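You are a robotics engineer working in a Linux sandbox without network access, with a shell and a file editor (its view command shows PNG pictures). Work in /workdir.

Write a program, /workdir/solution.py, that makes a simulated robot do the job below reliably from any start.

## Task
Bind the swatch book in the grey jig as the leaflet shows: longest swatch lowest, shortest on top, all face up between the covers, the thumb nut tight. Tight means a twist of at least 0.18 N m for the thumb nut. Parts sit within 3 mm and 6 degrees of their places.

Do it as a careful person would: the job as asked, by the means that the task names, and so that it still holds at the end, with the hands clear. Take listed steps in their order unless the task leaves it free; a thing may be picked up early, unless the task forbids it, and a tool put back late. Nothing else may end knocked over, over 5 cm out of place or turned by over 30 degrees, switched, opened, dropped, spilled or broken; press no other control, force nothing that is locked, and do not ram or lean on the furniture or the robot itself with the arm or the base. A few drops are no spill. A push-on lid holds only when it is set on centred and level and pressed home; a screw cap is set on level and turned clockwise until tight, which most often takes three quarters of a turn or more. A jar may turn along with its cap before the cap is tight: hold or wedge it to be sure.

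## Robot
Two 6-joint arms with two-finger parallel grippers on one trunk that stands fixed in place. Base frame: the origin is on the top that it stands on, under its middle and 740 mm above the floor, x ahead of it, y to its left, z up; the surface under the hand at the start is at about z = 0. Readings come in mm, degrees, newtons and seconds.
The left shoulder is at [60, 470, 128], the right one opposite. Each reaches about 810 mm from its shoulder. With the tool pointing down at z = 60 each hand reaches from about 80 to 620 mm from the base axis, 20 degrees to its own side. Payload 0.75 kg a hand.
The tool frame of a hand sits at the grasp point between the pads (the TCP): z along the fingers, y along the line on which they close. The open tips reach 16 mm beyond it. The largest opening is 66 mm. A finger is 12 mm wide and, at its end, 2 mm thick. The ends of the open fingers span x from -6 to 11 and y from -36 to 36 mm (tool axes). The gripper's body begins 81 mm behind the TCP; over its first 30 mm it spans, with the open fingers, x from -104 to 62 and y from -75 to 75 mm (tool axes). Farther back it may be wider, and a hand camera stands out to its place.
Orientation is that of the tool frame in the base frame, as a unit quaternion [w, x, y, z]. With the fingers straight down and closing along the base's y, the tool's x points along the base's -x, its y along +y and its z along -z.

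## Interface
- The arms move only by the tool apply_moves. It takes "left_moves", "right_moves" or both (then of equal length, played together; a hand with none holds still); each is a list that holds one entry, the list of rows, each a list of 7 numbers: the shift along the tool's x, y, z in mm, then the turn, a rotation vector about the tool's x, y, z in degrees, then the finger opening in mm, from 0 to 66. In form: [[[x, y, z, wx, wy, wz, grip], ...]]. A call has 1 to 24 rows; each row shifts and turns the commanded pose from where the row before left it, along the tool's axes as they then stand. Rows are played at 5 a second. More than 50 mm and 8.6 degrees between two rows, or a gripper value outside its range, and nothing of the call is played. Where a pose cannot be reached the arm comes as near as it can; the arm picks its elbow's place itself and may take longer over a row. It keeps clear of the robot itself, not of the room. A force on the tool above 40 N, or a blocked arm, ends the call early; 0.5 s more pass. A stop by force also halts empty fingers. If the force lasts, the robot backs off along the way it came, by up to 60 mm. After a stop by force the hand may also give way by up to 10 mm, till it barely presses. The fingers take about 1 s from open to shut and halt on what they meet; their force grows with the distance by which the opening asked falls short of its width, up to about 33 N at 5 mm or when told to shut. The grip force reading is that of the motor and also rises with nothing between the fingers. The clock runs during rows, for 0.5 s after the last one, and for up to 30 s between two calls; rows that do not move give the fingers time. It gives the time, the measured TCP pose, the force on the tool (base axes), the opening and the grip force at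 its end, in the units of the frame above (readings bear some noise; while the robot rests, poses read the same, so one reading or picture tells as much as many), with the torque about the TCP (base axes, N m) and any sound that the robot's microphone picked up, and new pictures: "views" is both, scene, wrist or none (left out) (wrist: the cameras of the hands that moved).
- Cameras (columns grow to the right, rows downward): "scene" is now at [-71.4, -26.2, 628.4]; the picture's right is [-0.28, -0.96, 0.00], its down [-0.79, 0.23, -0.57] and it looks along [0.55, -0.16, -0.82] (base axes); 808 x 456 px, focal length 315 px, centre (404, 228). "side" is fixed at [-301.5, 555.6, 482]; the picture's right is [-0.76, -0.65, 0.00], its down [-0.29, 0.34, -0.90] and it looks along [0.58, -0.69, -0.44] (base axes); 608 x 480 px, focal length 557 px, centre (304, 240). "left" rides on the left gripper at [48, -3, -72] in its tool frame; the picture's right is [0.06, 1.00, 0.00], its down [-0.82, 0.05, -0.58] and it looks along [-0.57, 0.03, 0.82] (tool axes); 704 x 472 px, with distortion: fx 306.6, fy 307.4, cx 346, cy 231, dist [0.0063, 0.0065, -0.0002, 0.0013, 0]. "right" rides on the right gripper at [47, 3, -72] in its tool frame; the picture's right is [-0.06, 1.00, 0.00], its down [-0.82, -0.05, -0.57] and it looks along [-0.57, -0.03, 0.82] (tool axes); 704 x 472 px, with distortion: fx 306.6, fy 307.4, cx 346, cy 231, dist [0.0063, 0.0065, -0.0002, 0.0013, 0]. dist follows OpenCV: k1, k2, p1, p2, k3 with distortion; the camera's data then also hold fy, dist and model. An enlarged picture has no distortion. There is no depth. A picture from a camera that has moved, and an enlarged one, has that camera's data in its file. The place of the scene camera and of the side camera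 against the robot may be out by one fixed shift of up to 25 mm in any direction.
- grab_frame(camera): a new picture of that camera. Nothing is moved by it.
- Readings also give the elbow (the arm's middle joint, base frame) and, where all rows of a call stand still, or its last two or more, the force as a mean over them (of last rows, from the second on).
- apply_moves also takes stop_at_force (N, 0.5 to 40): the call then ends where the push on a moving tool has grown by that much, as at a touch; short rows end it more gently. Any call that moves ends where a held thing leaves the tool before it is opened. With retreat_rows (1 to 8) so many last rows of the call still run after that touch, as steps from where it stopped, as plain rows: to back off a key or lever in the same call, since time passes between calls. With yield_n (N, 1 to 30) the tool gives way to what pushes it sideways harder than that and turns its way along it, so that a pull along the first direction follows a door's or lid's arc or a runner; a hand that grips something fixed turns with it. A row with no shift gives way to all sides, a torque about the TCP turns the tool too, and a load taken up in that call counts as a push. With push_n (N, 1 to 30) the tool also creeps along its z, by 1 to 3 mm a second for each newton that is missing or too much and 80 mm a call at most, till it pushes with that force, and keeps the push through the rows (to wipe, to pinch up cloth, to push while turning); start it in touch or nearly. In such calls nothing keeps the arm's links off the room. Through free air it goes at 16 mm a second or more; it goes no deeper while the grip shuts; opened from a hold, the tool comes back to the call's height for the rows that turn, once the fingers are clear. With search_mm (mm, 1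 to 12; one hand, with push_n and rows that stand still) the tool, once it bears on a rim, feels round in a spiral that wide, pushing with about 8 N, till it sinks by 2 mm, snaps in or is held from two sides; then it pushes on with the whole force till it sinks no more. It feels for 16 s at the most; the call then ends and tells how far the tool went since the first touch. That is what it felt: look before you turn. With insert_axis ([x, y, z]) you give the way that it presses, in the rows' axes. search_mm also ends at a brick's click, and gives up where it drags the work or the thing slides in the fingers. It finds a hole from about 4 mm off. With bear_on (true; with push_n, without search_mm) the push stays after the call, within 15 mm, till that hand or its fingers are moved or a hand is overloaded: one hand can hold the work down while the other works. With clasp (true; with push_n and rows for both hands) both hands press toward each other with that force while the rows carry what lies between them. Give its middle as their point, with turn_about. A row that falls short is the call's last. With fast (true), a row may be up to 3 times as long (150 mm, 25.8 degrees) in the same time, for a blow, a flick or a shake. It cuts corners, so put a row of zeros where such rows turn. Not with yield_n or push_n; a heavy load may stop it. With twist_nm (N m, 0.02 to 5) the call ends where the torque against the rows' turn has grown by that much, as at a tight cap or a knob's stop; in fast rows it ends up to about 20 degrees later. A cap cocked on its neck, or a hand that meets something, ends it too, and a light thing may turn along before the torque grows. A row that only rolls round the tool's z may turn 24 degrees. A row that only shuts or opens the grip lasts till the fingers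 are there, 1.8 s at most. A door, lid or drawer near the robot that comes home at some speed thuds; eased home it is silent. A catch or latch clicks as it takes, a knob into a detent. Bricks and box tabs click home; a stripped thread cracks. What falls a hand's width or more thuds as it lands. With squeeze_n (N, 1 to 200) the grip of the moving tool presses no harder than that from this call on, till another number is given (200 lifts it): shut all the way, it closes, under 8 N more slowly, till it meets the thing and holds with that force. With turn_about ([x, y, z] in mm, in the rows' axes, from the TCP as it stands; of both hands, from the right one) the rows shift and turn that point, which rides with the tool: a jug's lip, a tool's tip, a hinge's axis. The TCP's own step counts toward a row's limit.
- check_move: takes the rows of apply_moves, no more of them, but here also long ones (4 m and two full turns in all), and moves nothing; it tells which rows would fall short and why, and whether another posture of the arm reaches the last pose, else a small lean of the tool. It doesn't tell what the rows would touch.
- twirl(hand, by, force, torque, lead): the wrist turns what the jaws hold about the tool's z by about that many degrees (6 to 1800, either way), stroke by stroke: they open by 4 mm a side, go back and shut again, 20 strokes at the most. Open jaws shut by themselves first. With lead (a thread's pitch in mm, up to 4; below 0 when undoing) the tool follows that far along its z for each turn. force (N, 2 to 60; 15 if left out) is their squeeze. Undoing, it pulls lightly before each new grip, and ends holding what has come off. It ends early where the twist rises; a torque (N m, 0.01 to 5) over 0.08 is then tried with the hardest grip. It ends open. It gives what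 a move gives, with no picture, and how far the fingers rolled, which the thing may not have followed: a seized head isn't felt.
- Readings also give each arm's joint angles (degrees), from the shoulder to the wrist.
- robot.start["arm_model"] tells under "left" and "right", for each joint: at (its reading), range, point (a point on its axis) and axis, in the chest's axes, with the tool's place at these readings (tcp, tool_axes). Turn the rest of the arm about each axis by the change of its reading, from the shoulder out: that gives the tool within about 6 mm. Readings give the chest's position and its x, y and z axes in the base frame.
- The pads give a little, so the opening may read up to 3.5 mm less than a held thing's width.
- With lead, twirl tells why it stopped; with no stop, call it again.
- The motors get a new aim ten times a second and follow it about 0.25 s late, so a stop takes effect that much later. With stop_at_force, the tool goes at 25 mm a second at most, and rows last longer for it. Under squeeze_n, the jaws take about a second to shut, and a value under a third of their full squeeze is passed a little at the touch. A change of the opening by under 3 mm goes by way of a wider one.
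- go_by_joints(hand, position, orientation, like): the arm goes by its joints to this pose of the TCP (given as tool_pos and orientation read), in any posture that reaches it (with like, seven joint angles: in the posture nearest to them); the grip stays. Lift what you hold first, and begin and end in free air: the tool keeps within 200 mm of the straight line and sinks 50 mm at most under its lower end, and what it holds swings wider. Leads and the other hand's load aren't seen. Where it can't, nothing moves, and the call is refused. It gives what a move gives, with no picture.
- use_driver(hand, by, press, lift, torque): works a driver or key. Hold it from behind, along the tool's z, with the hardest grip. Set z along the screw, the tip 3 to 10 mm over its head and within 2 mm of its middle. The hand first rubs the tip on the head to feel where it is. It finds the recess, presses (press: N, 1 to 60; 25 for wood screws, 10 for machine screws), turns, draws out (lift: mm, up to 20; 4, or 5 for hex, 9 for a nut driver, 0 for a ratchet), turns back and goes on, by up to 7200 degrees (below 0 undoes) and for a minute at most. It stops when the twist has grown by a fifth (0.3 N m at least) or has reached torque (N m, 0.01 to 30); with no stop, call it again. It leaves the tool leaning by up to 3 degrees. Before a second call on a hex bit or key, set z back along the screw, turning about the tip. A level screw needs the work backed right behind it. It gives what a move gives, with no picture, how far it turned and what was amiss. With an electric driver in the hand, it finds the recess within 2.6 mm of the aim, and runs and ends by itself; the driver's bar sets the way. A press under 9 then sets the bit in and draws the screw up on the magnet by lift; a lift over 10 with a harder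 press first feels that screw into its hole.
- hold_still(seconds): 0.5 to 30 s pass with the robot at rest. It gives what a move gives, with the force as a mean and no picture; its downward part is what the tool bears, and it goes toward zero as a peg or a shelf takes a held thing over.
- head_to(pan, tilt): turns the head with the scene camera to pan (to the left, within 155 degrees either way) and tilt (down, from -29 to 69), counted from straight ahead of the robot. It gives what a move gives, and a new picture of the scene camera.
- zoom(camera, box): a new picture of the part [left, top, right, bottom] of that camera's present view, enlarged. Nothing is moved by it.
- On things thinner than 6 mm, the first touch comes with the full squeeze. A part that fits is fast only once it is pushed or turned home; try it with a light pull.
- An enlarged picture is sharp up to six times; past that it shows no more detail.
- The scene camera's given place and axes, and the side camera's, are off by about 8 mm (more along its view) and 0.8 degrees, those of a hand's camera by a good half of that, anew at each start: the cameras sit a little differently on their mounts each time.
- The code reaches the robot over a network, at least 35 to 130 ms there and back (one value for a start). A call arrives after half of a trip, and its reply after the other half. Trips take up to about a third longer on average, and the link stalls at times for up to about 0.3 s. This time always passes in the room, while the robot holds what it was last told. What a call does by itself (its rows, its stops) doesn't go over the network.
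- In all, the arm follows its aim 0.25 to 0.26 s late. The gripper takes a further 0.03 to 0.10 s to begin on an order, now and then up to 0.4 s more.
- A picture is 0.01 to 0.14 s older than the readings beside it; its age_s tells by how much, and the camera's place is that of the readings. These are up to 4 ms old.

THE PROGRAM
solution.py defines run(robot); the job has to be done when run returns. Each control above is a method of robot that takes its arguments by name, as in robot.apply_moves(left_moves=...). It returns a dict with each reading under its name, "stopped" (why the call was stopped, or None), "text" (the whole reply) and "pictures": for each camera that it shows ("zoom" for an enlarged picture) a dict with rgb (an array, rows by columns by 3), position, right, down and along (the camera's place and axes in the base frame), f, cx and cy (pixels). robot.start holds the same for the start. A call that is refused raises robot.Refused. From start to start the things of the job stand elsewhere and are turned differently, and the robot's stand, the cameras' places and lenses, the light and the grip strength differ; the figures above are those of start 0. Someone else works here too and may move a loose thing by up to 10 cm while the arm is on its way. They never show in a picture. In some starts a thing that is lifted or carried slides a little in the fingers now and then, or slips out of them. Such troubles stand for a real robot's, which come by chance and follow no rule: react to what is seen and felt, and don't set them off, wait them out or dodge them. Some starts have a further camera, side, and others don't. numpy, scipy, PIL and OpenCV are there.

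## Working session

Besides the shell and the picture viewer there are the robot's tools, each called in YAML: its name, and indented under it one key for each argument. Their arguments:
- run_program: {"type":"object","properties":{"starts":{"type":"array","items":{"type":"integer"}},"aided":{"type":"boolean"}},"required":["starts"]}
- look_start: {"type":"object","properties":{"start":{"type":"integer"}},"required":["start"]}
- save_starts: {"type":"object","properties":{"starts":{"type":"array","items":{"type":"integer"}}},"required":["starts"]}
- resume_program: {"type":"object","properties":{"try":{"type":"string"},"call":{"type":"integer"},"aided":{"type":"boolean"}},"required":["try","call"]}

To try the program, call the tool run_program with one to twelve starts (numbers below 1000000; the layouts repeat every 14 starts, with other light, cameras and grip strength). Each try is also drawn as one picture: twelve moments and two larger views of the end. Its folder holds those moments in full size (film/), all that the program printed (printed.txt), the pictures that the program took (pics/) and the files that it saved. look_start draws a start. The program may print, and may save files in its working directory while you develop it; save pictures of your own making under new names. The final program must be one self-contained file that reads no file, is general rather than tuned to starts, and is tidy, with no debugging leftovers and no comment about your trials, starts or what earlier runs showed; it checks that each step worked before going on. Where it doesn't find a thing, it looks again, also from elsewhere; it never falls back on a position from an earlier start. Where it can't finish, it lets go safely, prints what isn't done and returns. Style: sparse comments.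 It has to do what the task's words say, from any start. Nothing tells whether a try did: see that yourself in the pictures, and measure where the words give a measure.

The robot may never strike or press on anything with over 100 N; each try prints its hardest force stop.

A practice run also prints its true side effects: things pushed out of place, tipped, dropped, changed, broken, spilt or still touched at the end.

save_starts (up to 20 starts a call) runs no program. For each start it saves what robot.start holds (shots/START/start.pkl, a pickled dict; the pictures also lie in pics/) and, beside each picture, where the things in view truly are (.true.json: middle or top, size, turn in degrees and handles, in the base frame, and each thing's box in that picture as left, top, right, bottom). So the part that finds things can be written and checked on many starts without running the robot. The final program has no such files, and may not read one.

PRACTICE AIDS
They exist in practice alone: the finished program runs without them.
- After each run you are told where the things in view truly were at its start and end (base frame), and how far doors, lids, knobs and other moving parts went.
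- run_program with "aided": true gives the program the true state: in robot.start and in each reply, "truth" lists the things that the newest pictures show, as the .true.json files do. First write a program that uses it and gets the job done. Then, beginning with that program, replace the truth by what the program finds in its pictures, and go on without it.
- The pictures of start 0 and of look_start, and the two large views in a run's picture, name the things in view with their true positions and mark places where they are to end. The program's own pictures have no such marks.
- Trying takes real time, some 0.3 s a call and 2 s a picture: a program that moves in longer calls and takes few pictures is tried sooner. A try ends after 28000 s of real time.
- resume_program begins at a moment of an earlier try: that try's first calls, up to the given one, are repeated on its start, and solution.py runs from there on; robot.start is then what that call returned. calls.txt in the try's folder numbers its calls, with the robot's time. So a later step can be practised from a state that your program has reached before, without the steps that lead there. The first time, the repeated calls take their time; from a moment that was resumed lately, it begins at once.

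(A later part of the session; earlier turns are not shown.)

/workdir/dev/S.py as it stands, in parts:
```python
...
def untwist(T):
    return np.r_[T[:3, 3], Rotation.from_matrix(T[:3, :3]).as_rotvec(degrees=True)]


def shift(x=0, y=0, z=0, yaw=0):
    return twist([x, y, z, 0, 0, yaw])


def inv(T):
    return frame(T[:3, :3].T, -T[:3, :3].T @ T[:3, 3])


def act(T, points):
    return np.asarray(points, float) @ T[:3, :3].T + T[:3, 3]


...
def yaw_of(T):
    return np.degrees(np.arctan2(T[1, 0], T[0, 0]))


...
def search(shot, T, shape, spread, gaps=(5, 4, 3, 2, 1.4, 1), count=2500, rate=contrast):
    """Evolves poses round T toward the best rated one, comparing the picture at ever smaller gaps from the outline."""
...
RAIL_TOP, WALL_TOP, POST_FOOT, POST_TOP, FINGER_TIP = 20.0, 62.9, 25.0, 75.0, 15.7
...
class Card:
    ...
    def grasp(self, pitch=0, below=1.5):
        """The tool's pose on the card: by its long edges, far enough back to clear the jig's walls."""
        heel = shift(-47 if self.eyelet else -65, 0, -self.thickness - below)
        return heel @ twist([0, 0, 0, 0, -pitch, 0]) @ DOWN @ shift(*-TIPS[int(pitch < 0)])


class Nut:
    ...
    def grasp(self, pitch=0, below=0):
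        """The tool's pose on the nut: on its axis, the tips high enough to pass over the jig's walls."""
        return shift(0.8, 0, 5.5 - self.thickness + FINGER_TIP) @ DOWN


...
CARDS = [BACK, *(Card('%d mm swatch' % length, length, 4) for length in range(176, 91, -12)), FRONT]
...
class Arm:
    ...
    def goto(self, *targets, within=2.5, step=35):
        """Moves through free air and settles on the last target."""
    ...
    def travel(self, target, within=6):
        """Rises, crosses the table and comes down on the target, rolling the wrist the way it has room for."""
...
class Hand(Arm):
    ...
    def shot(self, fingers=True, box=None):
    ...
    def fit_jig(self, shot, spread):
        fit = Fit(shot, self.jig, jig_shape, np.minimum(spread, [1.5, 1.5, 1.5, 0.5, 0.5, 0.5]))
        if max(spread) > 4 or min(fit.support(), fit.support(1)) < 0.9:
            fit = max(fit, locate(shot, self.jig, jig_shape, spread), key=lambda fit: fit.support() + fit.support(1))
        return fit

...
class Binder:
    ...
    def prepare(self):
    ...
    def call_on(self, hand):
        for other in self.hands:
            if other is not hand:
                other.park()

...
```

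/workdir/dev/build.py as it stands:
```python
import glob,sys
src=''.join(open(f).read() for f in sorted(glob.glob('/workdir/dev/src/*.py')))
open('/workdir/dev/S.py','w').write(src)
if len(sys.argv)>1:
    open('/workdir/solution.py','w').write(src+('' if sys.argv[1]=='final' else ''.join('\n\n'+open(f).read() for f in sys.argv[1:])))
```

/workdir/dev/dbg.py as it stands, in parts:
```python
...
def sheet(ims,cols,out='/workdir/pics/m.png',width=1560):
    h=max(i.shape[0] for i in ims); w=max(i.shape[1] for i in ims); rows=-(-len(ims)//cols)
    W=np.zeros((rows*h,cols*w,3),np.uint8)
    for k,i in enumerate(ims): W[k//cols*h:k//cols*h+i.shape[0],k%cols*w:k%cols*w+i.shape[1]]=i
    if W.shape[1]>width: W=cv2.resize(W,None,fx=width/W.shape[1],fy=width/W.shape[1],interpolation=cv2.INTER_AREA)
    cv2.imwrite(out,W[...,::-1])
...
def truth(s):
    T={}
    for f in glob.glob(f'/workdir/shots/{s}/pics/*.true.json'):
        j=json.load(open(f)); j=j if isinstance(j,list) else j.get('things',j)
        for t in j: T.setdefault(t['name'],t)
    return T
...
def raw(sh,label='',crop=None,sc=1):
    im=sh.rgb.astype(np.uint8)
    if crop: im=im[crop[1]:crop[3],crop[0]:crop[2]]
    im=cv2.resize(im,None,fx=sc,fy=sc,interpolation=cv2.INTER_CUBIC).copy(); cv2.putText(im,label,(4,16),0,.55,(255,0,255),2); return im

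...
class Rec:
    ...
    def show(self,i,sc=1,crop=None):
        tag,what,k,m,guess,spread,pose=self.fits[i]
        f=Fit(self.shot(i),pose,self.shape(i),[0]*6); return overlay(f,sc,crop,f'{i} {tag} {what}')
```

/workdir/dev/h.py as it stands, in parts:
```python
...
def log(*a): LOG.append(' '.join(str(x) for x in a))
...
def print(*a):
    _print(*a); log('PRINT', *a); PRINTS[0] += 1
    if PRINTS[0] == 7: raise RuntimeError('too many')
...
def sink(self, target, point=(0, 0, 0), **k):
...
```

View /workdir/pics/m.png

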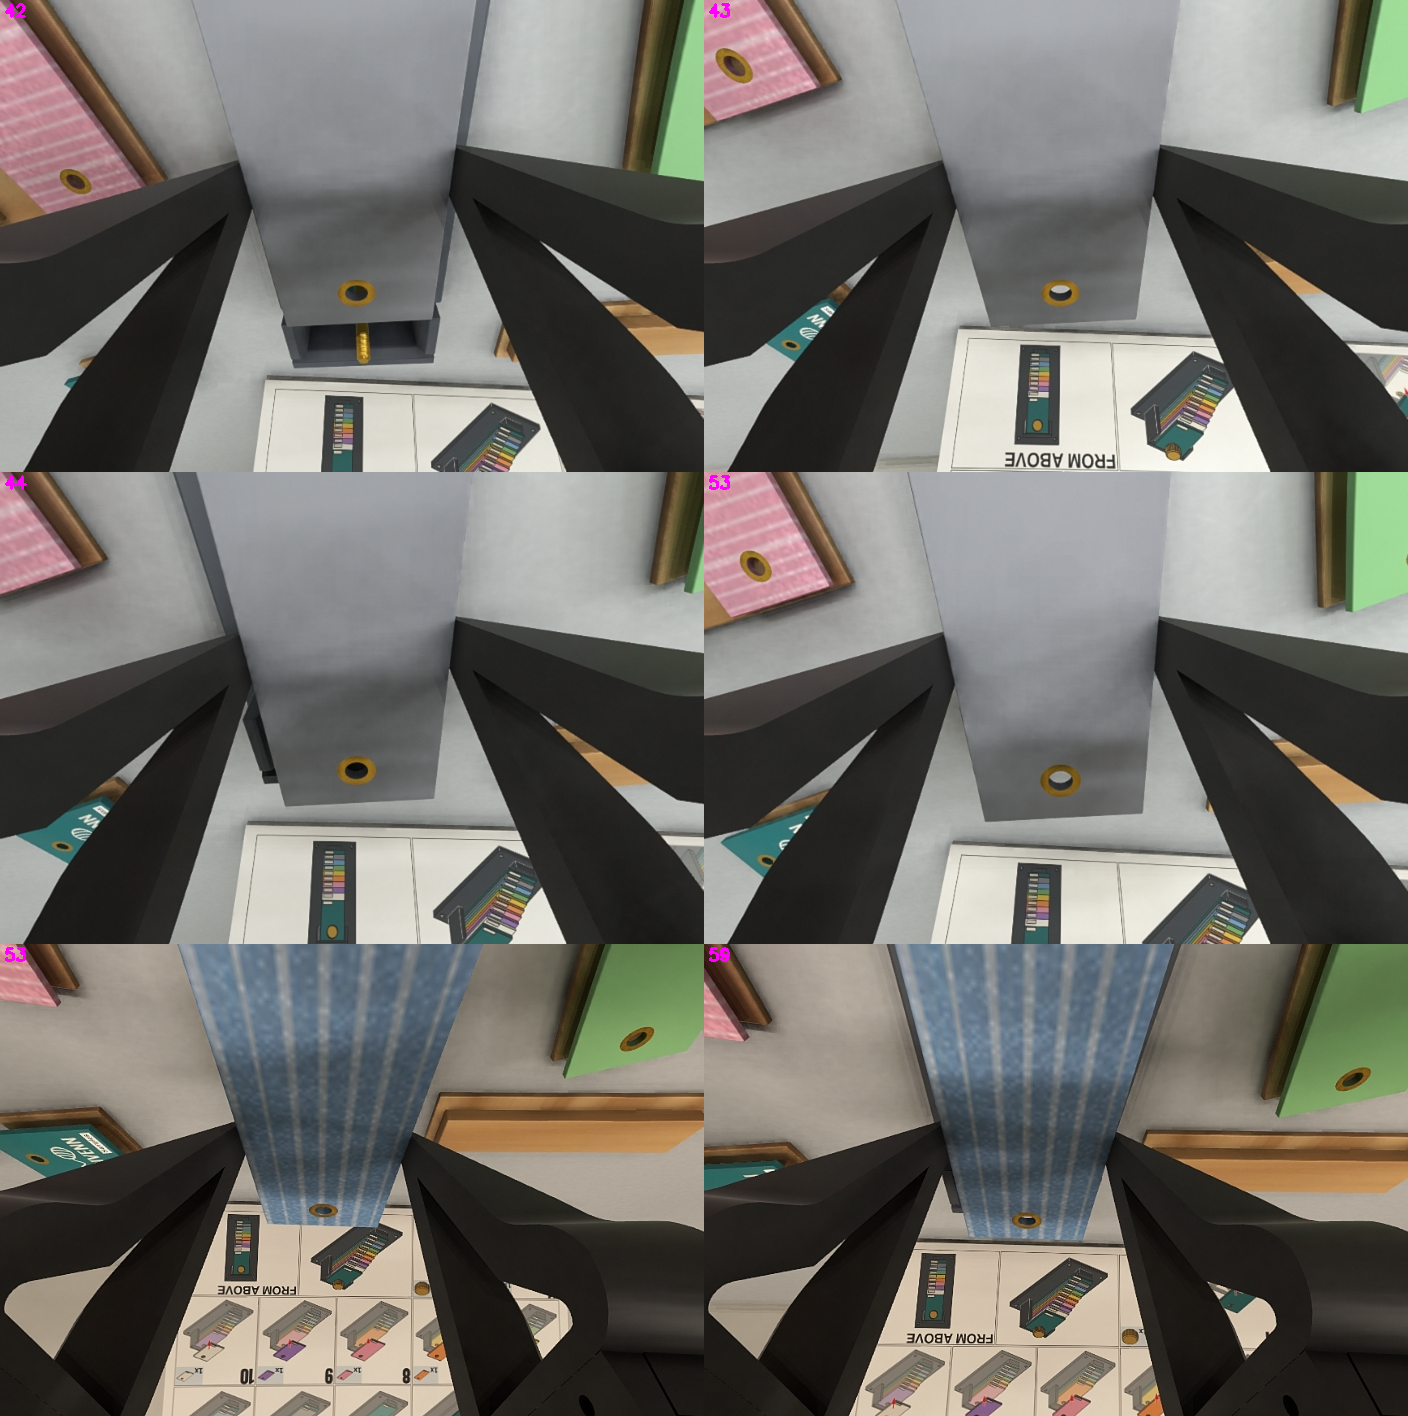

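```bash
cd /workdir/dev; cat > t28.py <<'E'
import re,glob,sys,collections
import numpy as np
def vec(s): return np.array([float(x) for x in s.split()])
for run in sys.argv[1:]:
  for d in sorted(glob.glob(f'/workdir/runs/{run}*')):
    L=open(d+'/log.txt').read().split('\n')
    cur=None; S=collections.defaultdict(list)
    for i,l in enumerate(L):
        if l.startswith('add '): part=l.split("'")[1][:5]
        if l.startswith('hover'): cur={'hand':l.split("'")[1], 'first': not any('put_in/see_held' in x or 'thread/see_held' in x for x in L[i-2:i])}
        if cur is None: continue
        m=re.search(r'\[([^\]]*)\] d \[([^\]]*)\] sup (.*)',l)
        if 'update_jig' in l and m: cur['jig']=vec(m[1]); cur['dj']=vec(m[2])
        if 'hover/see_post' in l: cur['post']=vec(m[1]); cur['ps']=m[3]
        if ('put_in/see_held' in l or 'thread/see_held' in l) and 'post' in cur and part not in('thumb','back '):
            p=vec(m[1]); j=cur['jig']; c,s=np.cos(np.radians(j[5])),np.sin(np.radians(j[5])); R=np.array([[c,s],[-s,c]])
            rel=R@(p[:2]-cur['post'][:2]); th={'front':5}.get(part,4)
            S[cur['hand']].append((j[5],p[2]-j[2]-th<72.5,*rel,cur['first']))
            cur=None
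    for h,v in S.items():
        v=np.array(v); ok=v[:,1]>0; f=v[:,4]>0
        print(d[-11:],h[0],'yaw %5.1f'%np.median(v[:,0]),'first ok %d/%d'%((ok&f).sum(),f.sum()),'all %d/%d'%(ok.sum(),len(v)),'off',np.round(v[ok,2:4].mean(0),1) if ok.any() else '')
E
python3 t28.py 028 029 | sort -k4,4g; python3 - <<'E'
import sys; sys.path.insert(0,'/workdir/dev')
from dbg import *
for s in range(14):
    T=truth(s); print(s,[ (k,v.get('turn'),v.get('middle')) for k,v in T.items() if 'jig' in k])
E
```

```text
029_start12 r yaw  -5.0 first ok 0/4 all 0/16 off 
/029_start8 r yaw  -4.5 first ok 0/4 all 0/14 off 
/029_start6 l yaw  -3.8 first ok 0/9 all 5/36 off [0.  1.2]
029_start11 l yaw  -3.0 first ok 3/4 all 4/5 off [-3.1  1.4]
029_start11 r yaw  -2.9 first ok 0/1 all 0/4 off 
/029_start4 r yaw  -1.9 first ok 7/7 all 7/7 off [-0.4  0.1]
/028_start1 l yaw  -1.6 first ok 3/4 all 4/5 off [-0.7  0.3]
/028_start9 l yaw  -1.3 first ok 4/4 all 4/4 off [-0.6  0.5]
/029_start9 l yaw  -1.3 first ok 5/6 all 6/7 off [-0.7  0.6]
/028_start7 l yaw  -1.0 first ok 4/4 all 4/4 off [-0.4 -0. ]
/029_start3 r yaw  -1.0 first ok 5/5 all 5/5 off [-0.2 -0.3]
/029_start7 l yaw  -1.0 first ok 3/4 all 4/5 off [-0.6 -0.2]
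/029_start5 l yaw  -0.7 first ok 4/4 all 4/4 off [-1.2  0.8]
/028_start7 r yaw   0.1 first ok 5/5 all 5/5 off [-0.5 -0.1]
/029_start7 r yaw   0.1 first ok 4/5 all 5/7 off [-1.2 -0.3]
/028_start1 r yaw   0.6 first ok 4/5 all 5/6 off [-0.2  0.4]
/029_start3 l yaw   0.6 first ok 4/4 all 4/4 off [-0.4  0.1]
/029_start2 r yaw   0.9 first ok 1/1 all 1/1 off [0.3 0.3]
029_start13 l yaw   1.1 first ok 4/4 all 4/4 off [-1.5  0.1]
/029_start6 r yaw   1.5 first ok 3/4 all 4/5 off [-0.2 -0. ]
029_start13 r yaw   1.5 first ok 4/6 all 5/10 off [-0.6 -0.4]
/028_start9 r yaw   1.8 first ok 2/4 all 4/6 off [-0.4 -0.4]
/029_start4 l yaw   1.8 first ok 1/3 all 2/7 off [-0.5 -0.2]
/029_start9 r yaw   1.8 first ok 1/3 all 3/6 off [-3.2 -0.5]
/028_start0 r yaw   2.1 first ok 2/9 all 9/29 off [-0.3 -0.8]
/029_start5 r yaw   2.5 first ok 1/5 all 5/11 off [-0.8 -0.4]
029_start10 r yaw   3.9 first ok 0/6 all 0/24 off 
/029_start2 l yaw   4.6 first ok 0/7 all 1/28 off [1.4 1.6]
0 []
1 []
2 []
3 []
4 []
5 []
6 []
7 []
8 []
9 []
10 []
11 []
12 []
13 []
```

```bash
cd /workdir/dev; cat > e13.py <<'E'
def experiment(robot):
    b = Binder(robot); b.prepare()
    log('HEAD', untwist(b.jig))
    for hand in b.hands:
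        if hand.pitch is None: continue
        b.call_on(hand)
        card = CARDS[1]
        def at(x, y, z): return hand.jig @ shift(x, y, z + 4) @ card.grasp(hand.pitch)
        def tip():
            fit = hand.fit_jig(hand.shot(), [4, 4, 4, 1, 1, 1])
            rel = inv(hand.jig) @ fit.pose
            return np.r_[act(rel, [0, 0, POST_TOP]) - [0, 0, POST_TOP], untwist(rel)[3:]]
        hand.travel(at(-46, 0, 91))
        for name, way in (('behind', (-90, 0, 95)), ('ahead', (0, 0, 95)), ('own', (-46, 70 * hand.side, 100)), ('behind', (-90, 0, 95)), ('below', (-46, 0, 62))):
            hand.goto(at(*way), within=8)
            hand.goto(at(-46, 0, 75))
            a = tip()
            hand.goto(at(-46, 0, 93), at(0, 0, 93), within=4)
            m = tip()
            hand.sink(at(0, 0, 79), act(inv(card.grasp(hand.pitch)), [0, 0, -4]), within=0.6)
            c = tip()
            log('CAL', hand.name, hand.pitch, 'yaw %.1f' % yaw_of(hand.jig), '%-7s' % name, a, 'mid', (m - a)[:3], 'end', c - a)
        hand.goto(at(0, 0, 110), within=8)
        for x in (-110, -60, -10, 25):
            try:
                hand.goto(at(x, 0, 110), within=4)
                log('CAL', hand.name, 'x', x, tip())
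            except Trouble: pass
E
python3 build.py h.py e13.py
```

```text
(no output)
```

run_program:
  starts: [10,2,12,4]
  aided: true

```text
start 10: the program ran to its end; ended at 186 s after 145 calls; force stops 0; side effects: none; picture: runs/030_start10/film.png
truly, at the start (base frame, mm): back cover middle [458.0, 149.0, 43.0], turned 2.0 degrees; grey swatch middle [254.0, -276.0, 18.0], turned -78.0 degrees; blue swatch middle [209.0, 259.0, 18.0], turned -72.0 degrees; green swatch middle [268.0, 99.0, 18.0], turned -72.0 degrees; yellow swatch middle [306.0, -439.0, 18.0], turned -78.0 degrees; orange swatch middle [199.0, 345.0, 18.0], turned -72.0 degrees; pink swatch middle [266.0, -187.0, 18.0], turned -78.0 degrees; purple swatch middle [306.0, -352.0, 18.0], turned -78.0 degrees; white swatch middle [270.0, 189.0, 18.0], turned -72.0 degrees; front cover middle [488.0, -241.0, 19.0], turned -162.0 degrees; thumb nut middle [432.0, -360.0, 8.0], turned -32.0 degrees; card rest middle [263.0, -318.0, 8.0], turned -78.0 degrees; card rest middle [488.0, -241.0, 8.0], turned -162.0 degrees; card rest middle [458.0, 149.0, 8.0], turned 2.0 degrees; leaflet middle [632.0, 58.0, 133.0], turned -98.0 degrees; card rest middle [222.0, 218.0, 8.0], turned -72.0 degrees
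truly, at the end (base frame, mm): back cover middle [458.0, 149.0, 43.0], turned 2.0 degrees; grey swatch middle [254.0, -276.0, 18.0], turned -78.0 degrees; blue swatch middle [209.0, 259.0, 18.0], turned -72.0 degrees; green swatch middle [268.0, 99.0, 18.0], turned -72.0 degrees; yellow swatch middle [306.0, -439.0, 18.0], turned -78.0 degrees; orange swatch middle [199.0, 345.0, 18.0], turned -72.0 degrees; pink swatch middle [266.0, -187.0, 18.0], turned -78.0 degrees; purple swatch middle [306.0, -352.0, 18.0], turned -78.0 degrees; white swatch middle [270.0, 189.0, 18.0], turned -72.0 degrees; front cover middle [488.0, -241.0, 19.0], turned -162.0 degrees; thumb nut middle [432.0, -360.0, 8.0], turned -32.0 degrees; card rest middle [458.0, 149.0, 8.0], turned 2.0 degrees; card rest middle [488.0, -241.0, 8.0], turned -162.0 degrees; leaflet middle [632.0, 58.0, 133.0], turned -98.0 degrees; rolled sock middle [322.0, 485.0, 22.0], turned -23.0 degrees; rolled sock middle [250.0, 485.0, 22.0], turned -90.0 degrees

start 2: the program ran to its end; ended at 200 s after 145 calls; force stops 0; side effects: none; picture: runs/030_start2/film.png
truly, at the start (base frame, mm): back cover middle [488.0, 282.0, 38.0], turned 1.0 degrees; grey swatch middle [227.0, -164.0, 18.0], turned -78.0 degrees; blue swatch middle [277.0, 330.0, 18.0], turned -110.0 degrees; green swatch middle [224.0, 169.0, 18.0], turned -110.0 degrees; yellow swatch middle [279.0, -327.0, 18.0], turned -78.0 degrees; orange swatch middle [323.0, 404.0, 18.0], turned -110.0 degrees; pink swatch middle [240.0, -75.0, 18.0], turned -78.0 degrees; purple swatch middle [280.0, -240.0, 18.0], turned -78.0 degrees; white swatch middle [282.0, 238.0, 18.0], turned -110.0 degrees; front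 cover middle [428.0, -61.0, 19.0], turned -171.0 degrees; thumb nut middle [426.0, -209.0, 8.0], turned -13.0 degrees; card rest middle [262.0, 291.0, 8.0], turned -110.0 degrees; card rest middle [454.0, 269.0, 8.0], turned -1.0 degrees; card rest middle [428.0, -61.0, 8.0], turned -171.0 degrees; card rest middle [236.0, -206.0, 8.0], turned -78.0 degrees; leaflet middle [620.0, 162.0, 133.0], turned -91.0 degrees
truly, at the end (base frame, mm): back cover middle [488.0, 282.0, 38.0], turned 1.0 degrees; grey swatch middle [227.0, -164.0, 18.0], turned -78.0 degrees; blue swatch middle [277.0, 330.0, 18.0], turned -110.0 degrees; green swatch middle [224.0, 169.0, 18.0], turned -110.0 degrees; yellow swatch middle [279.0, -327.0, 18.0], turned -78.0 degrees; orange swatch middle [323.0, 404.0, 18.0], turned -110.0 degrees; pink swatch middle [240.0, -75.0, 18.0], turned -78.0 degrees; purple swatch middle [280.0, -240.0, 18.0], turned -78.0 degrees; white swatch middle [282.0, 238.0, 18.0], turned -110.0 degrees; front cover middle [428.0, -61.0, 19.0], turned -171.0 degrees; thumb nut middle [426.0, -209.0, 8.0], turned -13.0 degrees; card rest middle [428.0, -61.0, 8.0], turned -171.0 degrees; card rest middle [262.0, 291.0, 8.0], turned -110.0 degrees; card rest middle [454.0, 269.0, 8.0], turned -1.0 degrees; leaflet middle [620.0, 162.0, 133.0], turned -91.0 degrees; card rest middle [236.0, -206.0, 8.0], turned -78.0 degrees

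start 12: the program ran to its end; ended at 120 s after 78 calls; force stops 0; side effects: none; picture: runs/030_start12/film.png
truly, at the start (base frame, mm): back cover middle [451.0, 117.0, 43.0], turned 18.0 degrees; grey swatch middle [237.0, -342.0, 18.0], turned -74.0 degrees; blue swatch middle [268.0, 192.0, 18.0], turned -90.0 degrees; green swatch middle [275.0, 22.0, 18.0], turned -90.0 degrees; yellow swatch middle [302.0, -500.0, 18.0], turned -74.0 degrees; orange swatch middle [286.0, 277.0, 18.0], turned -90.0 degrees; pink swatch middle [242.0, -252.0, 18.0], turned -74.0 degrees; purple swatch middle [296.0, -413.0, 18.0], turned -74.0 degrees; white swatch middle [304.0, 107.0, 18.0], turned -90.0 degrees; front cover middle [441.0, -192.0, 19.0], turned -173.0 degrees; thumb nut middle [410.0, -373.0, 8.0], turned -21.0 degrees; card rest middle [268.0, 149.0, 8.0], turned -90.0 degrees; card rest middle [451.0, 117.0, 8.0], turned 18.0 degrees; card rest middle [249.0, -382.0, 8.0], turned -74.0 degrees; card rest middle [441.0, -192.0, 8.0], turned -173.0 degrees; leaflet middle [641.0, -163.0, 133.0], turned -91.0 degrees
truly, at the end (base frame, mm): back cover middle [451.0, 117.0, 43.0], turned 18.0 degrees; grey swatch middle [237.0, -342.0, 18.0], turned -74.0 degrees; blue swatch middle [268.0, 192.0, 18.0], turned -90.0 degrees; green swatch middle [275.0, 22.0, 18.0], turned -90.0 degrees; yellow swatch middle [302.0, -500.0, 18.0], turned -74.0 degrees; orange swatch middle [286.0, 277.0, 18.0], turned -90.0 degrees; pink swatch middle [242.0, -252.0, 18.0], turned -74.0 degrees; purple swatch middle [296.0, -413.0, 18.0], turned -74.0 degrees; white swatch middle [304.0, 107.0, 18.0], turned -90.0 degrees; front cover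 middle [441.0, -192.0, 19.0], turned -173.0 degrees; thumb nut middle [410.0, -373.0, 8.0], turned -21.0 degrees; card rest middle [441.0, -192.0, 8.0], turned -173.0 degrees; rolled sock middle [322.0, 435.0, 22.0], turned -23.0 degrees; rolled sock middle [250.0, 435.0, 22.0], turned -90.0 degrees; card rest middle [451.0, 117.0, 8.0], turned 18.0 degrees; rolled sock middle [394.0, 435.0, 22.0], turned 44.0 degrees

start 4: the program ran to its end; ended at 198 s after 152 calls; force stops 0; side effects: none; picture: runs/030_start4/film.png
truly, at the start (base frame, mm): back cover middle [409.0, 121.0, 43.0], turned 4.0 degrees; grey swatch middle [244.0, -279.0, 18.0], turned -93.0 degrees; blue swatch middle [206.0, 235.0, 18.0], turned -67.0 degrees; green swatch middle [276.0, 80.0, 18.0], turned -67.0 degrees; yellow swatch middle [255.0, -450.0, 18.0], turned -93.0 degrees; orange swatch middle [190.0, 320.0, 18.0], turned -67.0 degrees; pink swatch middle [278.0, -195.0, 18.0], turned -93.0 degrees; purple swatch middle [276.0, -365.0, 18.0], turned -93.0 degrees; white swatch middle [271.0, 170.0, 18.0], turned -67.0 degrees; front cover middle [453.0, -240.0, 19.0], turned -170.0 degrees; thumb nut middle [468.0, -334.0, 8.0], turned -98.0 degrees; card rest middle [409.0, 121.0, 8.0], turned 4.0 degrees; card rest middle [242.0, -321.0, 8.0], turned -93.0 degrees; card rest middle [222.0, 196.0, 8.0], turned -67.0 degrees; card rest middle [453.0, -240.0, 8.0], turned -170.0 degrees; leaflet middle [640.0, 11.0, 133.0], turned -89.0 degrees
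truly, at the end (base frame, mm): back cover middle [409.0, 121.0, 43.0], turned 4.0 degrees; grey swatch middle [244.0, -279.0, 18.0], turned -93.0 degrees; blue swatch middle [206.0, 235.0, 18.0], turned -67.0 degrees; green swatch middle [276.0, 80.0, 18.0], turned -67.0 degrees; yellow swatch middle [255.0, -450.0, 18.0], turned -93.0 degrees; orange swatch middle [190.0, 320.0, 18.0], turned -67.0 degrees; pink swatch middle [278.0, -195.0, 18.0], turned -93.0 degrees; purple swatch middle [276.0, -365.0, 18.0], turned -93.0 degrees; white swatch middle [271.0, 170.0, 18.0], turned -67.0 degrees; front cover middle [453.0, -240.0, 19.0], turned -170.0 degrees; thumb nut middle [468.0, -334.0, 8.0], turned -98.0 degrees; card rest middle [409.0, 121.0, 8.0], turned 4.0 degrees; card rest middle [453.0, -240.0, 8.0], turned -170.0 degrees; leaflet middle [640.0, 11.0, 133.0], turned -89.0 degrees; rolled sock middle [322.0, 485.0, 22.0], turned -23.0 degrees; rolled sock middle [250.0, 485.0, 22.0], turned -90.0 degrees
```

```bash
cd /workdir/runs; for s in 10 2 12 4; do echo == $s; grep -E "^(CAL|HEAD)" 030_start$s/log.txt; done
```

```text
== 10
HEAD [382.  -42.    0.    0.    0.    0.3]
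CAL left 20 yaw 0.4 behind  [-0.2  0.3 -0.  -0.1 -0.  -0. ] mid [ 0.1 -0.1 -0.1] end [ 0.1 -0.1 -0.1  0.1  0.   0.1]
CAL left 20 yaw 0.4 ahead   [-0.4 -0.   0.1 -0.1 -0.  -0. ] mid [-0.   0.3 -0.2] end [ 0.2  0.5 -0.   0.2  0.1  0.2]
CAL left 20 yaw 0.4 own     [-0.2  0.1 -0.1 -0.1 -0.  -0. ] mid [0.  0.6 0.4] end [-0.   0.3  0.2  0.2  0.   0.2]
CAL left 20 yaw 0.4 behind  [-0.1  0.  -0.  -0.1 -0.  -0. ] mid [0.2 0.3 0.4] end [-0.1  0.3  0.1  0.2  0.   0.2]
CAL left 20 yaw 0.4 below   [-0.1 -0.  -0.1 -0.  -0.  -0. ] mid [-0.3  0.2  0.1] end [-0.1  0.4  0.1  0.1  0.   0.2]
CAL left x -110 [-0.3  0.4  0.2 -0.3 -0.1  0.1]
CAL left x -60 [-0.4  0.2  0.1 -0.1 -0.1  0.2]
CAL left x -10 [-0.3  0.4  0.2  0.1  0.   0.3]
CAL left x 25 [-0.4  0.6  0.2  0.2  0.1  0.4]
CAL right 0 yaw 3.7 behind  [-0.   0.1 -0.   0.  -0.  -0. ] mid [-0.3 -2.6 -0.1] end [-0.2 -2.7  0.1  0.2  0.1  0.1]
CAL right 0 yaw 3.7 ahead   [-0.3 -0.1  0.   0.1 -0.  -0. ] mid [ 0.2 -2.4 -0.1] end [ 0.1 -2.7 -0.2  0.1  0.1  0.1]
CAL right 0 yaw 3.7 own     [-0.3 -0.1 -0.2  0.1 -0.  -0. ] mid [ 0.2 -2.6  0.2] end [-0.  -2.6  0.   0.1  0.1  0.1]
CAL right 0 yaw 3.7 behind  [-0.1  0.1 -0.1  0.1 -0.  -0. ] mid [-0.  -2.8  0.1] end [ 0.1 -2.8 -0.1  0.2  0.1  0.1]
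CAL right 0 yaw 3.7 below   [-0.2  0.2 -0.2  0.1 -0.   0. ] mid [-0.  -2.7  0.2] end [ 0.1 -2.9  0.2  0.1  0.1  0.1]
CAL right x -110 [-0.8  3.9  0.8 -0.1 -0.2  0. ]
CAL right x -60 [-0.   1.   0.1  0.  -0.   0.1]
CAL right x -10 [-0.1 -1.9  0.   0.2  0.1  0.2]
CAL right x 25 [-0.1 -4.  -0.   0.2  0.2  0.2]
== 2
HEAD [392.9  52.    0.    0.    0.   -0.6]
CAL left 0 yaw 6.0 behind  [-0.2 -0.5 -0.4  0.   0.1 -0.1] mid [-0.5 -5.1  0.1] end [-0.2 -5.   0.2 -0.3  0.2 -0.1]
CAL left 0 yaw 6.0 ahead   [-0.3  0.1 -0.7  0.   0.1 -0.1] mid [-0.1 -5.9  0.2] end [-0.2 -5.6  0.3 -0.3  0.1 -0.1]
CAL left 0 yaw 6.0 own     [-0.2  0.  -0.2  0.   0.1 -0.1] mid [-0.4 -5.8 -0.4] end [-0.4 -5.5 -0.2 -0.3  0.2 -0.1]
CAL left 0 yaw 6.0 behind  [-0.2 -0.2 -0.4 -0.   0.1 -0. ] mid [-0.4 -5.5  0.2] end [-0.2 -5.5  0.2 -0.3  0.2 -0.2]
CAL left 0 yaw 6.0 below   [-0.4  0.1 -0.4 -0.   0.1 -0.1] mid [-0.1 -5.7 -0.2] end [-0.1 -5.5 -0.1 -0.3  0.2 -0.1]
CAL left x -110 [-0.2  7.7  0.7  0.4 -0.2 -0.2]
CAL left x -60 [-0.2  1.4  0.1  0.1  0.1 -0.3]
CAL left x -10 [-0.6 -4.5 -0.3 -0.2  0.2 -0.4]
CAL left x 25 [-0.6 -8.5 -0.2 -0.4  0.4 -0.4]
CAL right 20 yaw 0.9 behind  [ 0.1 -0.3 -0.2  0.   0.  -0. ] mid [ 0.7 -0.3  0.5] end [ 0.6 -0.5  0.4 -0.  -0.   0. ]
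CAL right 20 yaw 0.9 ahead   [-0.  -0.1 -0.1 -0.   0.   0. ] mid [ 0.8 -0.7  0.4] end [ 0.7 -0.7  0.3  0.  -0.1  0. ]
CAL right 20 yaw 0.9 own     [-0.1 -0.  -0.4  0.   0.   0. ] mid [ 0.9 -0.5  0.8] end [ 0.8 -0.8  0.7 -0.  -0.1  0. ]
CAL right 20 yaw 0.9 behind  [ 0.   0.1 -0.   0.  -0.  -0. ] mid [ 0.8 -0.7  0.4] end [ 0.8 -0.9  0.4  0.  -0.   0. ]
CAL right 20 yaw 0.9 below   [-0.2  0.1 -0.3 -0.   0.   0. ] mid [ 0.9 -0.7  0.5] end [ 0.9 -1.1  0.5  0.  -0.1 -0. ]
CAL right x -110 [-0.3  1.2 -0.7 -0.   0.2  0.1]
CAL right x -60 [ 0.   0.6 -0.2 -0.   0.1  0.1]
CAL right x -10 [ 0.8 -0.3  0.3 -0.   0.   0.1]
CAL right x 25 [ 1.4 -1.   0.7 -0.   0.1  0.1]
== 12
HEAD [ 374.  -102.7    0.     0.     0.    -0.4]
CAL right 0 yaw -5.3 behind  [-0.2 -0.1  0.1 -0.1  0.   0. ] mid [0.8 4.6 0.1] end [0.4 4.5 0.1 0.2 0.  0.1]
CAL right 0 yaw -5.3 ahead   [-0.1  0.2  0.1 -0.1  0.1  0. ] mid [ 0.7  4.1 -0.1] end [0.4 4.1 0.2 0.2 0.  0.1]
CAL right 0 yaw -5.3 own     [-0.   0.1  0.1 -0.1  0.1  0. ] mid [0.4 4.3 0. ] end [ 0.4  4.2  0.   0.2 -0.   0.1]
CAL right 0 yaw -5.3 behind  [-0.3 -0.2 -0.1 -0.1  0.1 -0. ] mid [0.9 4.6 0.1] end [ 0.7  4.2  0.4  0.2 -0.1  0.1]
CAL right 0 yaw -5.3 below   [-0.1  0.1  0.3 -0.1  0.1 -0. ] mid [ 0.3  4.1 -0.1] end [ 0.5  4.  -0.   0.3 -0.   0.1]
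CAL right x -110 [-1.9 -5.7  0.4 -0.3  0.1  0.1]
CAL right x -60 [-0.7 -1.3  0.1 -0.1  0.2  0.1]
CAL right x -10 [ 0.3  3.5  0.1 -0.1  0.3  0.2]
CAL right x 25 [0.6 6.6 0.3 0.1 0.1 0.2]
== 4
HEAD [368.5 -54.3   0.    0.    0.    0.1]
CAL left 20 yaw 1.6 behind  [-0.   0.6  0.2 -0.  -0.   0.1] mid [-0.8 -3.7  0.2] end [-0.3 -3.   0.3 -0.4  0.2 -0.4]
CAL left 20 yaw 1.6 ahead   [ 1.3  0.5  0.1  0.  -0.1  0.1] mid [-1.9 -3.3  0. ] end [-1.7 -3.   0.4 -0.4  0.3 -0.4]
CAL left 20 yaw 1.6 own     [ 4.5  0.6  0.4 -0.  -0.1  0.1] mid [-5.2 -3.3 -0.1] end [-4.9 -2.9 -0.1 -0.3  0.3 -0.3]
CAL left 20 yaw 1.6 behind  [ 0.6  0.2  0.2  0.  -0.   0.1] mid [-1.2 -3.3  0.1] end [-1.  -2.5  0.  -0.4  0.3 -0.4]
CAL left 20 yaw 1.6 below   [ 0.1  0.4  0.2 -0.   0.   0. ] mid [-0.8 -3.2  0.2] end [-0.6 -2.6  0.1 -0.4  0.2 -0.2]
CAL left x -110 [ 0.1  2.4  0.6  0.5 -0.2 -0.2]
CAL left x -60 [-0.4 -0.4  0.3  0.1 -0.  -0.3]
CAL left x -10 [-0.8 -3.   0.1 -0.3  0.2 -0.6]
CAL left x 25 [-1.1 -5.3  0.6 -0.7  0.4 -1. ]
CAL right 0 yaw -1.9 behind  [-0.  -0.2 -0.2 -0.  -0.  -0. ] mid [1.2 1.2 0.3] end [ 1.   1.1  0.2 -0.1  0.  -0. ]
CAL right 0 yaw -1.9 ahead   [ 0.  -0.   0.3 -0.  -0.  -0. ] mid [ 0.9  0.7 -0.3] end [ 1.1  1.1 -0.1 -0.   0.   0. ]
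CAL right 0 yaw -1.9 own     [ 0.2 -0.2  0.  -0.  -0.  -0. ] mid [0.8 1.1 0.2] end [ 0.7  1.3 -0.1 -0.1 -0.   0. ]
CAL right 0 yaw -1.9 behind  [-0.1 -0.3 -0.   0.  -0.  -0. ] mid [1.  1.1 0. ] end [ 1.   1.2  0.  -0.1  0.   0. ]
CAL right 0 yaw -1.9 below   [ 0.2 -0.1  0.2  0.  -0.  -0. ] mid [ 0.6  0.9 -0. ] end [ 1.1  1.  -0.2 -0.1  0.   0. ]
CAL right x -110 [-0.3 -1.7 -0.5  0.2  0.3 -0. ]
CAL right x -60 [ 0.1 -0.9  0.4 -0.   0.1 -0.1]
CAL right x -10 [ 0.9  0.5  0.1 -0.1 -0.  -0.1]
CAL right x 25 [ 1.6  1.5  0.  -0.1  0.  -0.1]
```

```bash
cd /workdir/dev; grep -E "tip/fit_jig|CAL" ../runs/030_start4/log.txt | head -24 | cut -c1-150
```

```text
  #16 tip/fit_jig jig_shape [380.8 -30.8  -3.9  -0.   -0.    1.7] d [-0.   0.6  0.2 -0.  -0.   0.1] sup [1.0, 0.96]
  #17 tip/fit_jig jig_shape [379.1 -30.   -3.3   0.2  -0.1   1.8] d [-1.7  1.5  0.8  0.2 -0.1  0.2] sup [0.41, 0.64]
  #18 tip/fit_jig jig_shape [379.7 -35.1  -3.7  -0.4   0.3   1.1] d [-1.3 -3.7  0.4 -0.4  0.3 -0.5] sup [1.0, 1.0]
  #19 tip/fit_jig jig_shape [380.3 -34.3  -3.6  -0.4   0.2   1.4] d [-0.7 -2.9  0.5 -0.4  0.2 -0.3] sup [1.0, 1.0]
CAL left 20 yaw 1.6 behind  [-0.   0.6  0.2 -0.  -0.   0.1] mid [-0.8 -3.7  0.2] end [-0.3 -3.   0.3 -0.4  0.2 -0.4]
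  #20 tip/fit_jig jig_shape [382.3 -30.8  -4.    0.   -0.1   1.7] d [ 1.4  0.5  0.1  0.  -0.1  0.1] sup [1.0, 0.94]
  #21 tip/fit_jig jig_shape [379.5 -29.6  -3.6   0.3  -0.1   2. ] d [-1.3  1.8  0.5  0.3 -0.1  0.3] sup [0.39, 0.63]
  #22 tip/fit_jig jig_shape [380.  -34.8  -3.9  -0.4   0.3   1.2] d [-1.  -3.4  0.2 -0.4  0.3 -0.5] sup [1.0, 1.0]
  #23 tip/fit_jig jig_shape [380.2 -34.5  -3.6  -0.4   0.2   1.4] d [-0.7 -3.1  0.5 -0.4  0.2 -0.3] sup [1.0, 1.0]
CAL left 20 yaw 1.6 ahead   [ 1.3  0.5  0.1  0.  -0.1  0.1] mid [-1.9 -3.3  0. ] end [-1.7 -3.   0.4 -0.4  0.3 -0.4]
  #24 tip/fit_jig jig_shape [385.5 -30.8  -3.7  -0.   -0.1   1.7] d [ 4.6  0.5  0.4 -0.  -0.1  0.1] sup [0.97, 0.77]
  #25 tip/fit_jig jig_shape [386.2 -30.7  -3.8  -0.   -0.    1.7] d [ 5.4  0.5  0.3 -0.  -0.   0.1] sup [0.96, 0.77]
  #26 tip/fit_jig jig_shape [380.  -34.6  -3.7  -0.4   0.2   1.2] d [-1.  -3.2  0.4 -0.4  0.2 -0.4] sup [1.0, 1.0]
  #27 tip/fit_jig jig_shape [380.2 -34.2  -3.8  -0.4   0.2   1.4] d [-0.7 -2.8  0.3 -0.4  0.2 -0.2] sup [1.0, 1.0]
CAL left 20 yaw 1.6 own     [ 4.5  0.6  0.4 -0.  -0.1  0.1] mid [-5.2 -3.3 -0.1] end [-4.9 -2.9 -0.1 -0.3  0.3 -0.3]
  #28 tip/fit_jig jig_shape [381.5 -31.1  -3.9   0.   -0.    1.7] d [ 0.7  0.2  0.2  0.  -0.   0.1] sup [1.0, 0.98]
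  #29 tip/fit_jig jig_shape [379.3 -29.9  -3.3   0.2   0.    1.9] d [-1.5  1.5  0.8  0.2  0.   0.2] sup [0.38, 0.64]
  #30 tip/fit_jig jig_shape [380.  -35.1  -3.8  -0.4   0.3   1.1] d [-1.  -3.7  0.3 -0.4  0.3 -0.5] sup [1.0, 1.0]
  #31 tip/fit_jig jig_shape [380.3 -34.2  -3.8  -0.4   0.2   1.4] d [-0.7 -2.8  0.3 -0.4  0.2 -0.3] sup [1.0, 1.0]
CAL left 20 yaw 1.6 behind  [ 0.6  0.2  0.2  0.  -0.   0.1] mid [-1.2 -3.3  0.1] end [-1.  -2.5  0.  -0.4  0.3 -0.4]
  #32 tip/fit_jig jig_shape [381.  -31.   -3.9  -0.    0.    1.7] d [ 0.1  0.4  0.2 -0.   0.   0. ] sup [1.0, 0.92]
  #33 tip/fit_jig jig_shape [380.  -34.7  -3.7  -0.4   0.2   1.2] d [-1.  -3.3  0.4 -0.4  0.2 -0.4] sup [1.0, 1.0]
  #34 tip/fit_jig jig_shape [380.2 -34.2  -3.8  -0.4   0.2   1.4] d [-0.7 -2.8  0.3 -0.4  0.2 -0.2] sup [1.0, 1.0]
CAL left 20 yaw 1.6 below   [ 0.1  0.4  0.2 -0.   0.   0. ] mid [-0.8 -3.2  0.2] end [-0.6 -2.6  0.1 -0.4  0.2 -0.2]
```

```bash
cd /workdir/dev; cat > t29.py <<'E'
from dbg import *
r=Rec('030_start4'); ims=[]
for i in (16,20,25,26):
    ims.append(r.show(i,2.2,(190,130,500,330))); ims.append(raw(r.shot(i),str(i),(190,130,500,330),2.2))
sheet(ims,2)
E
python3 t29.py
```

```text
(no output)
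```

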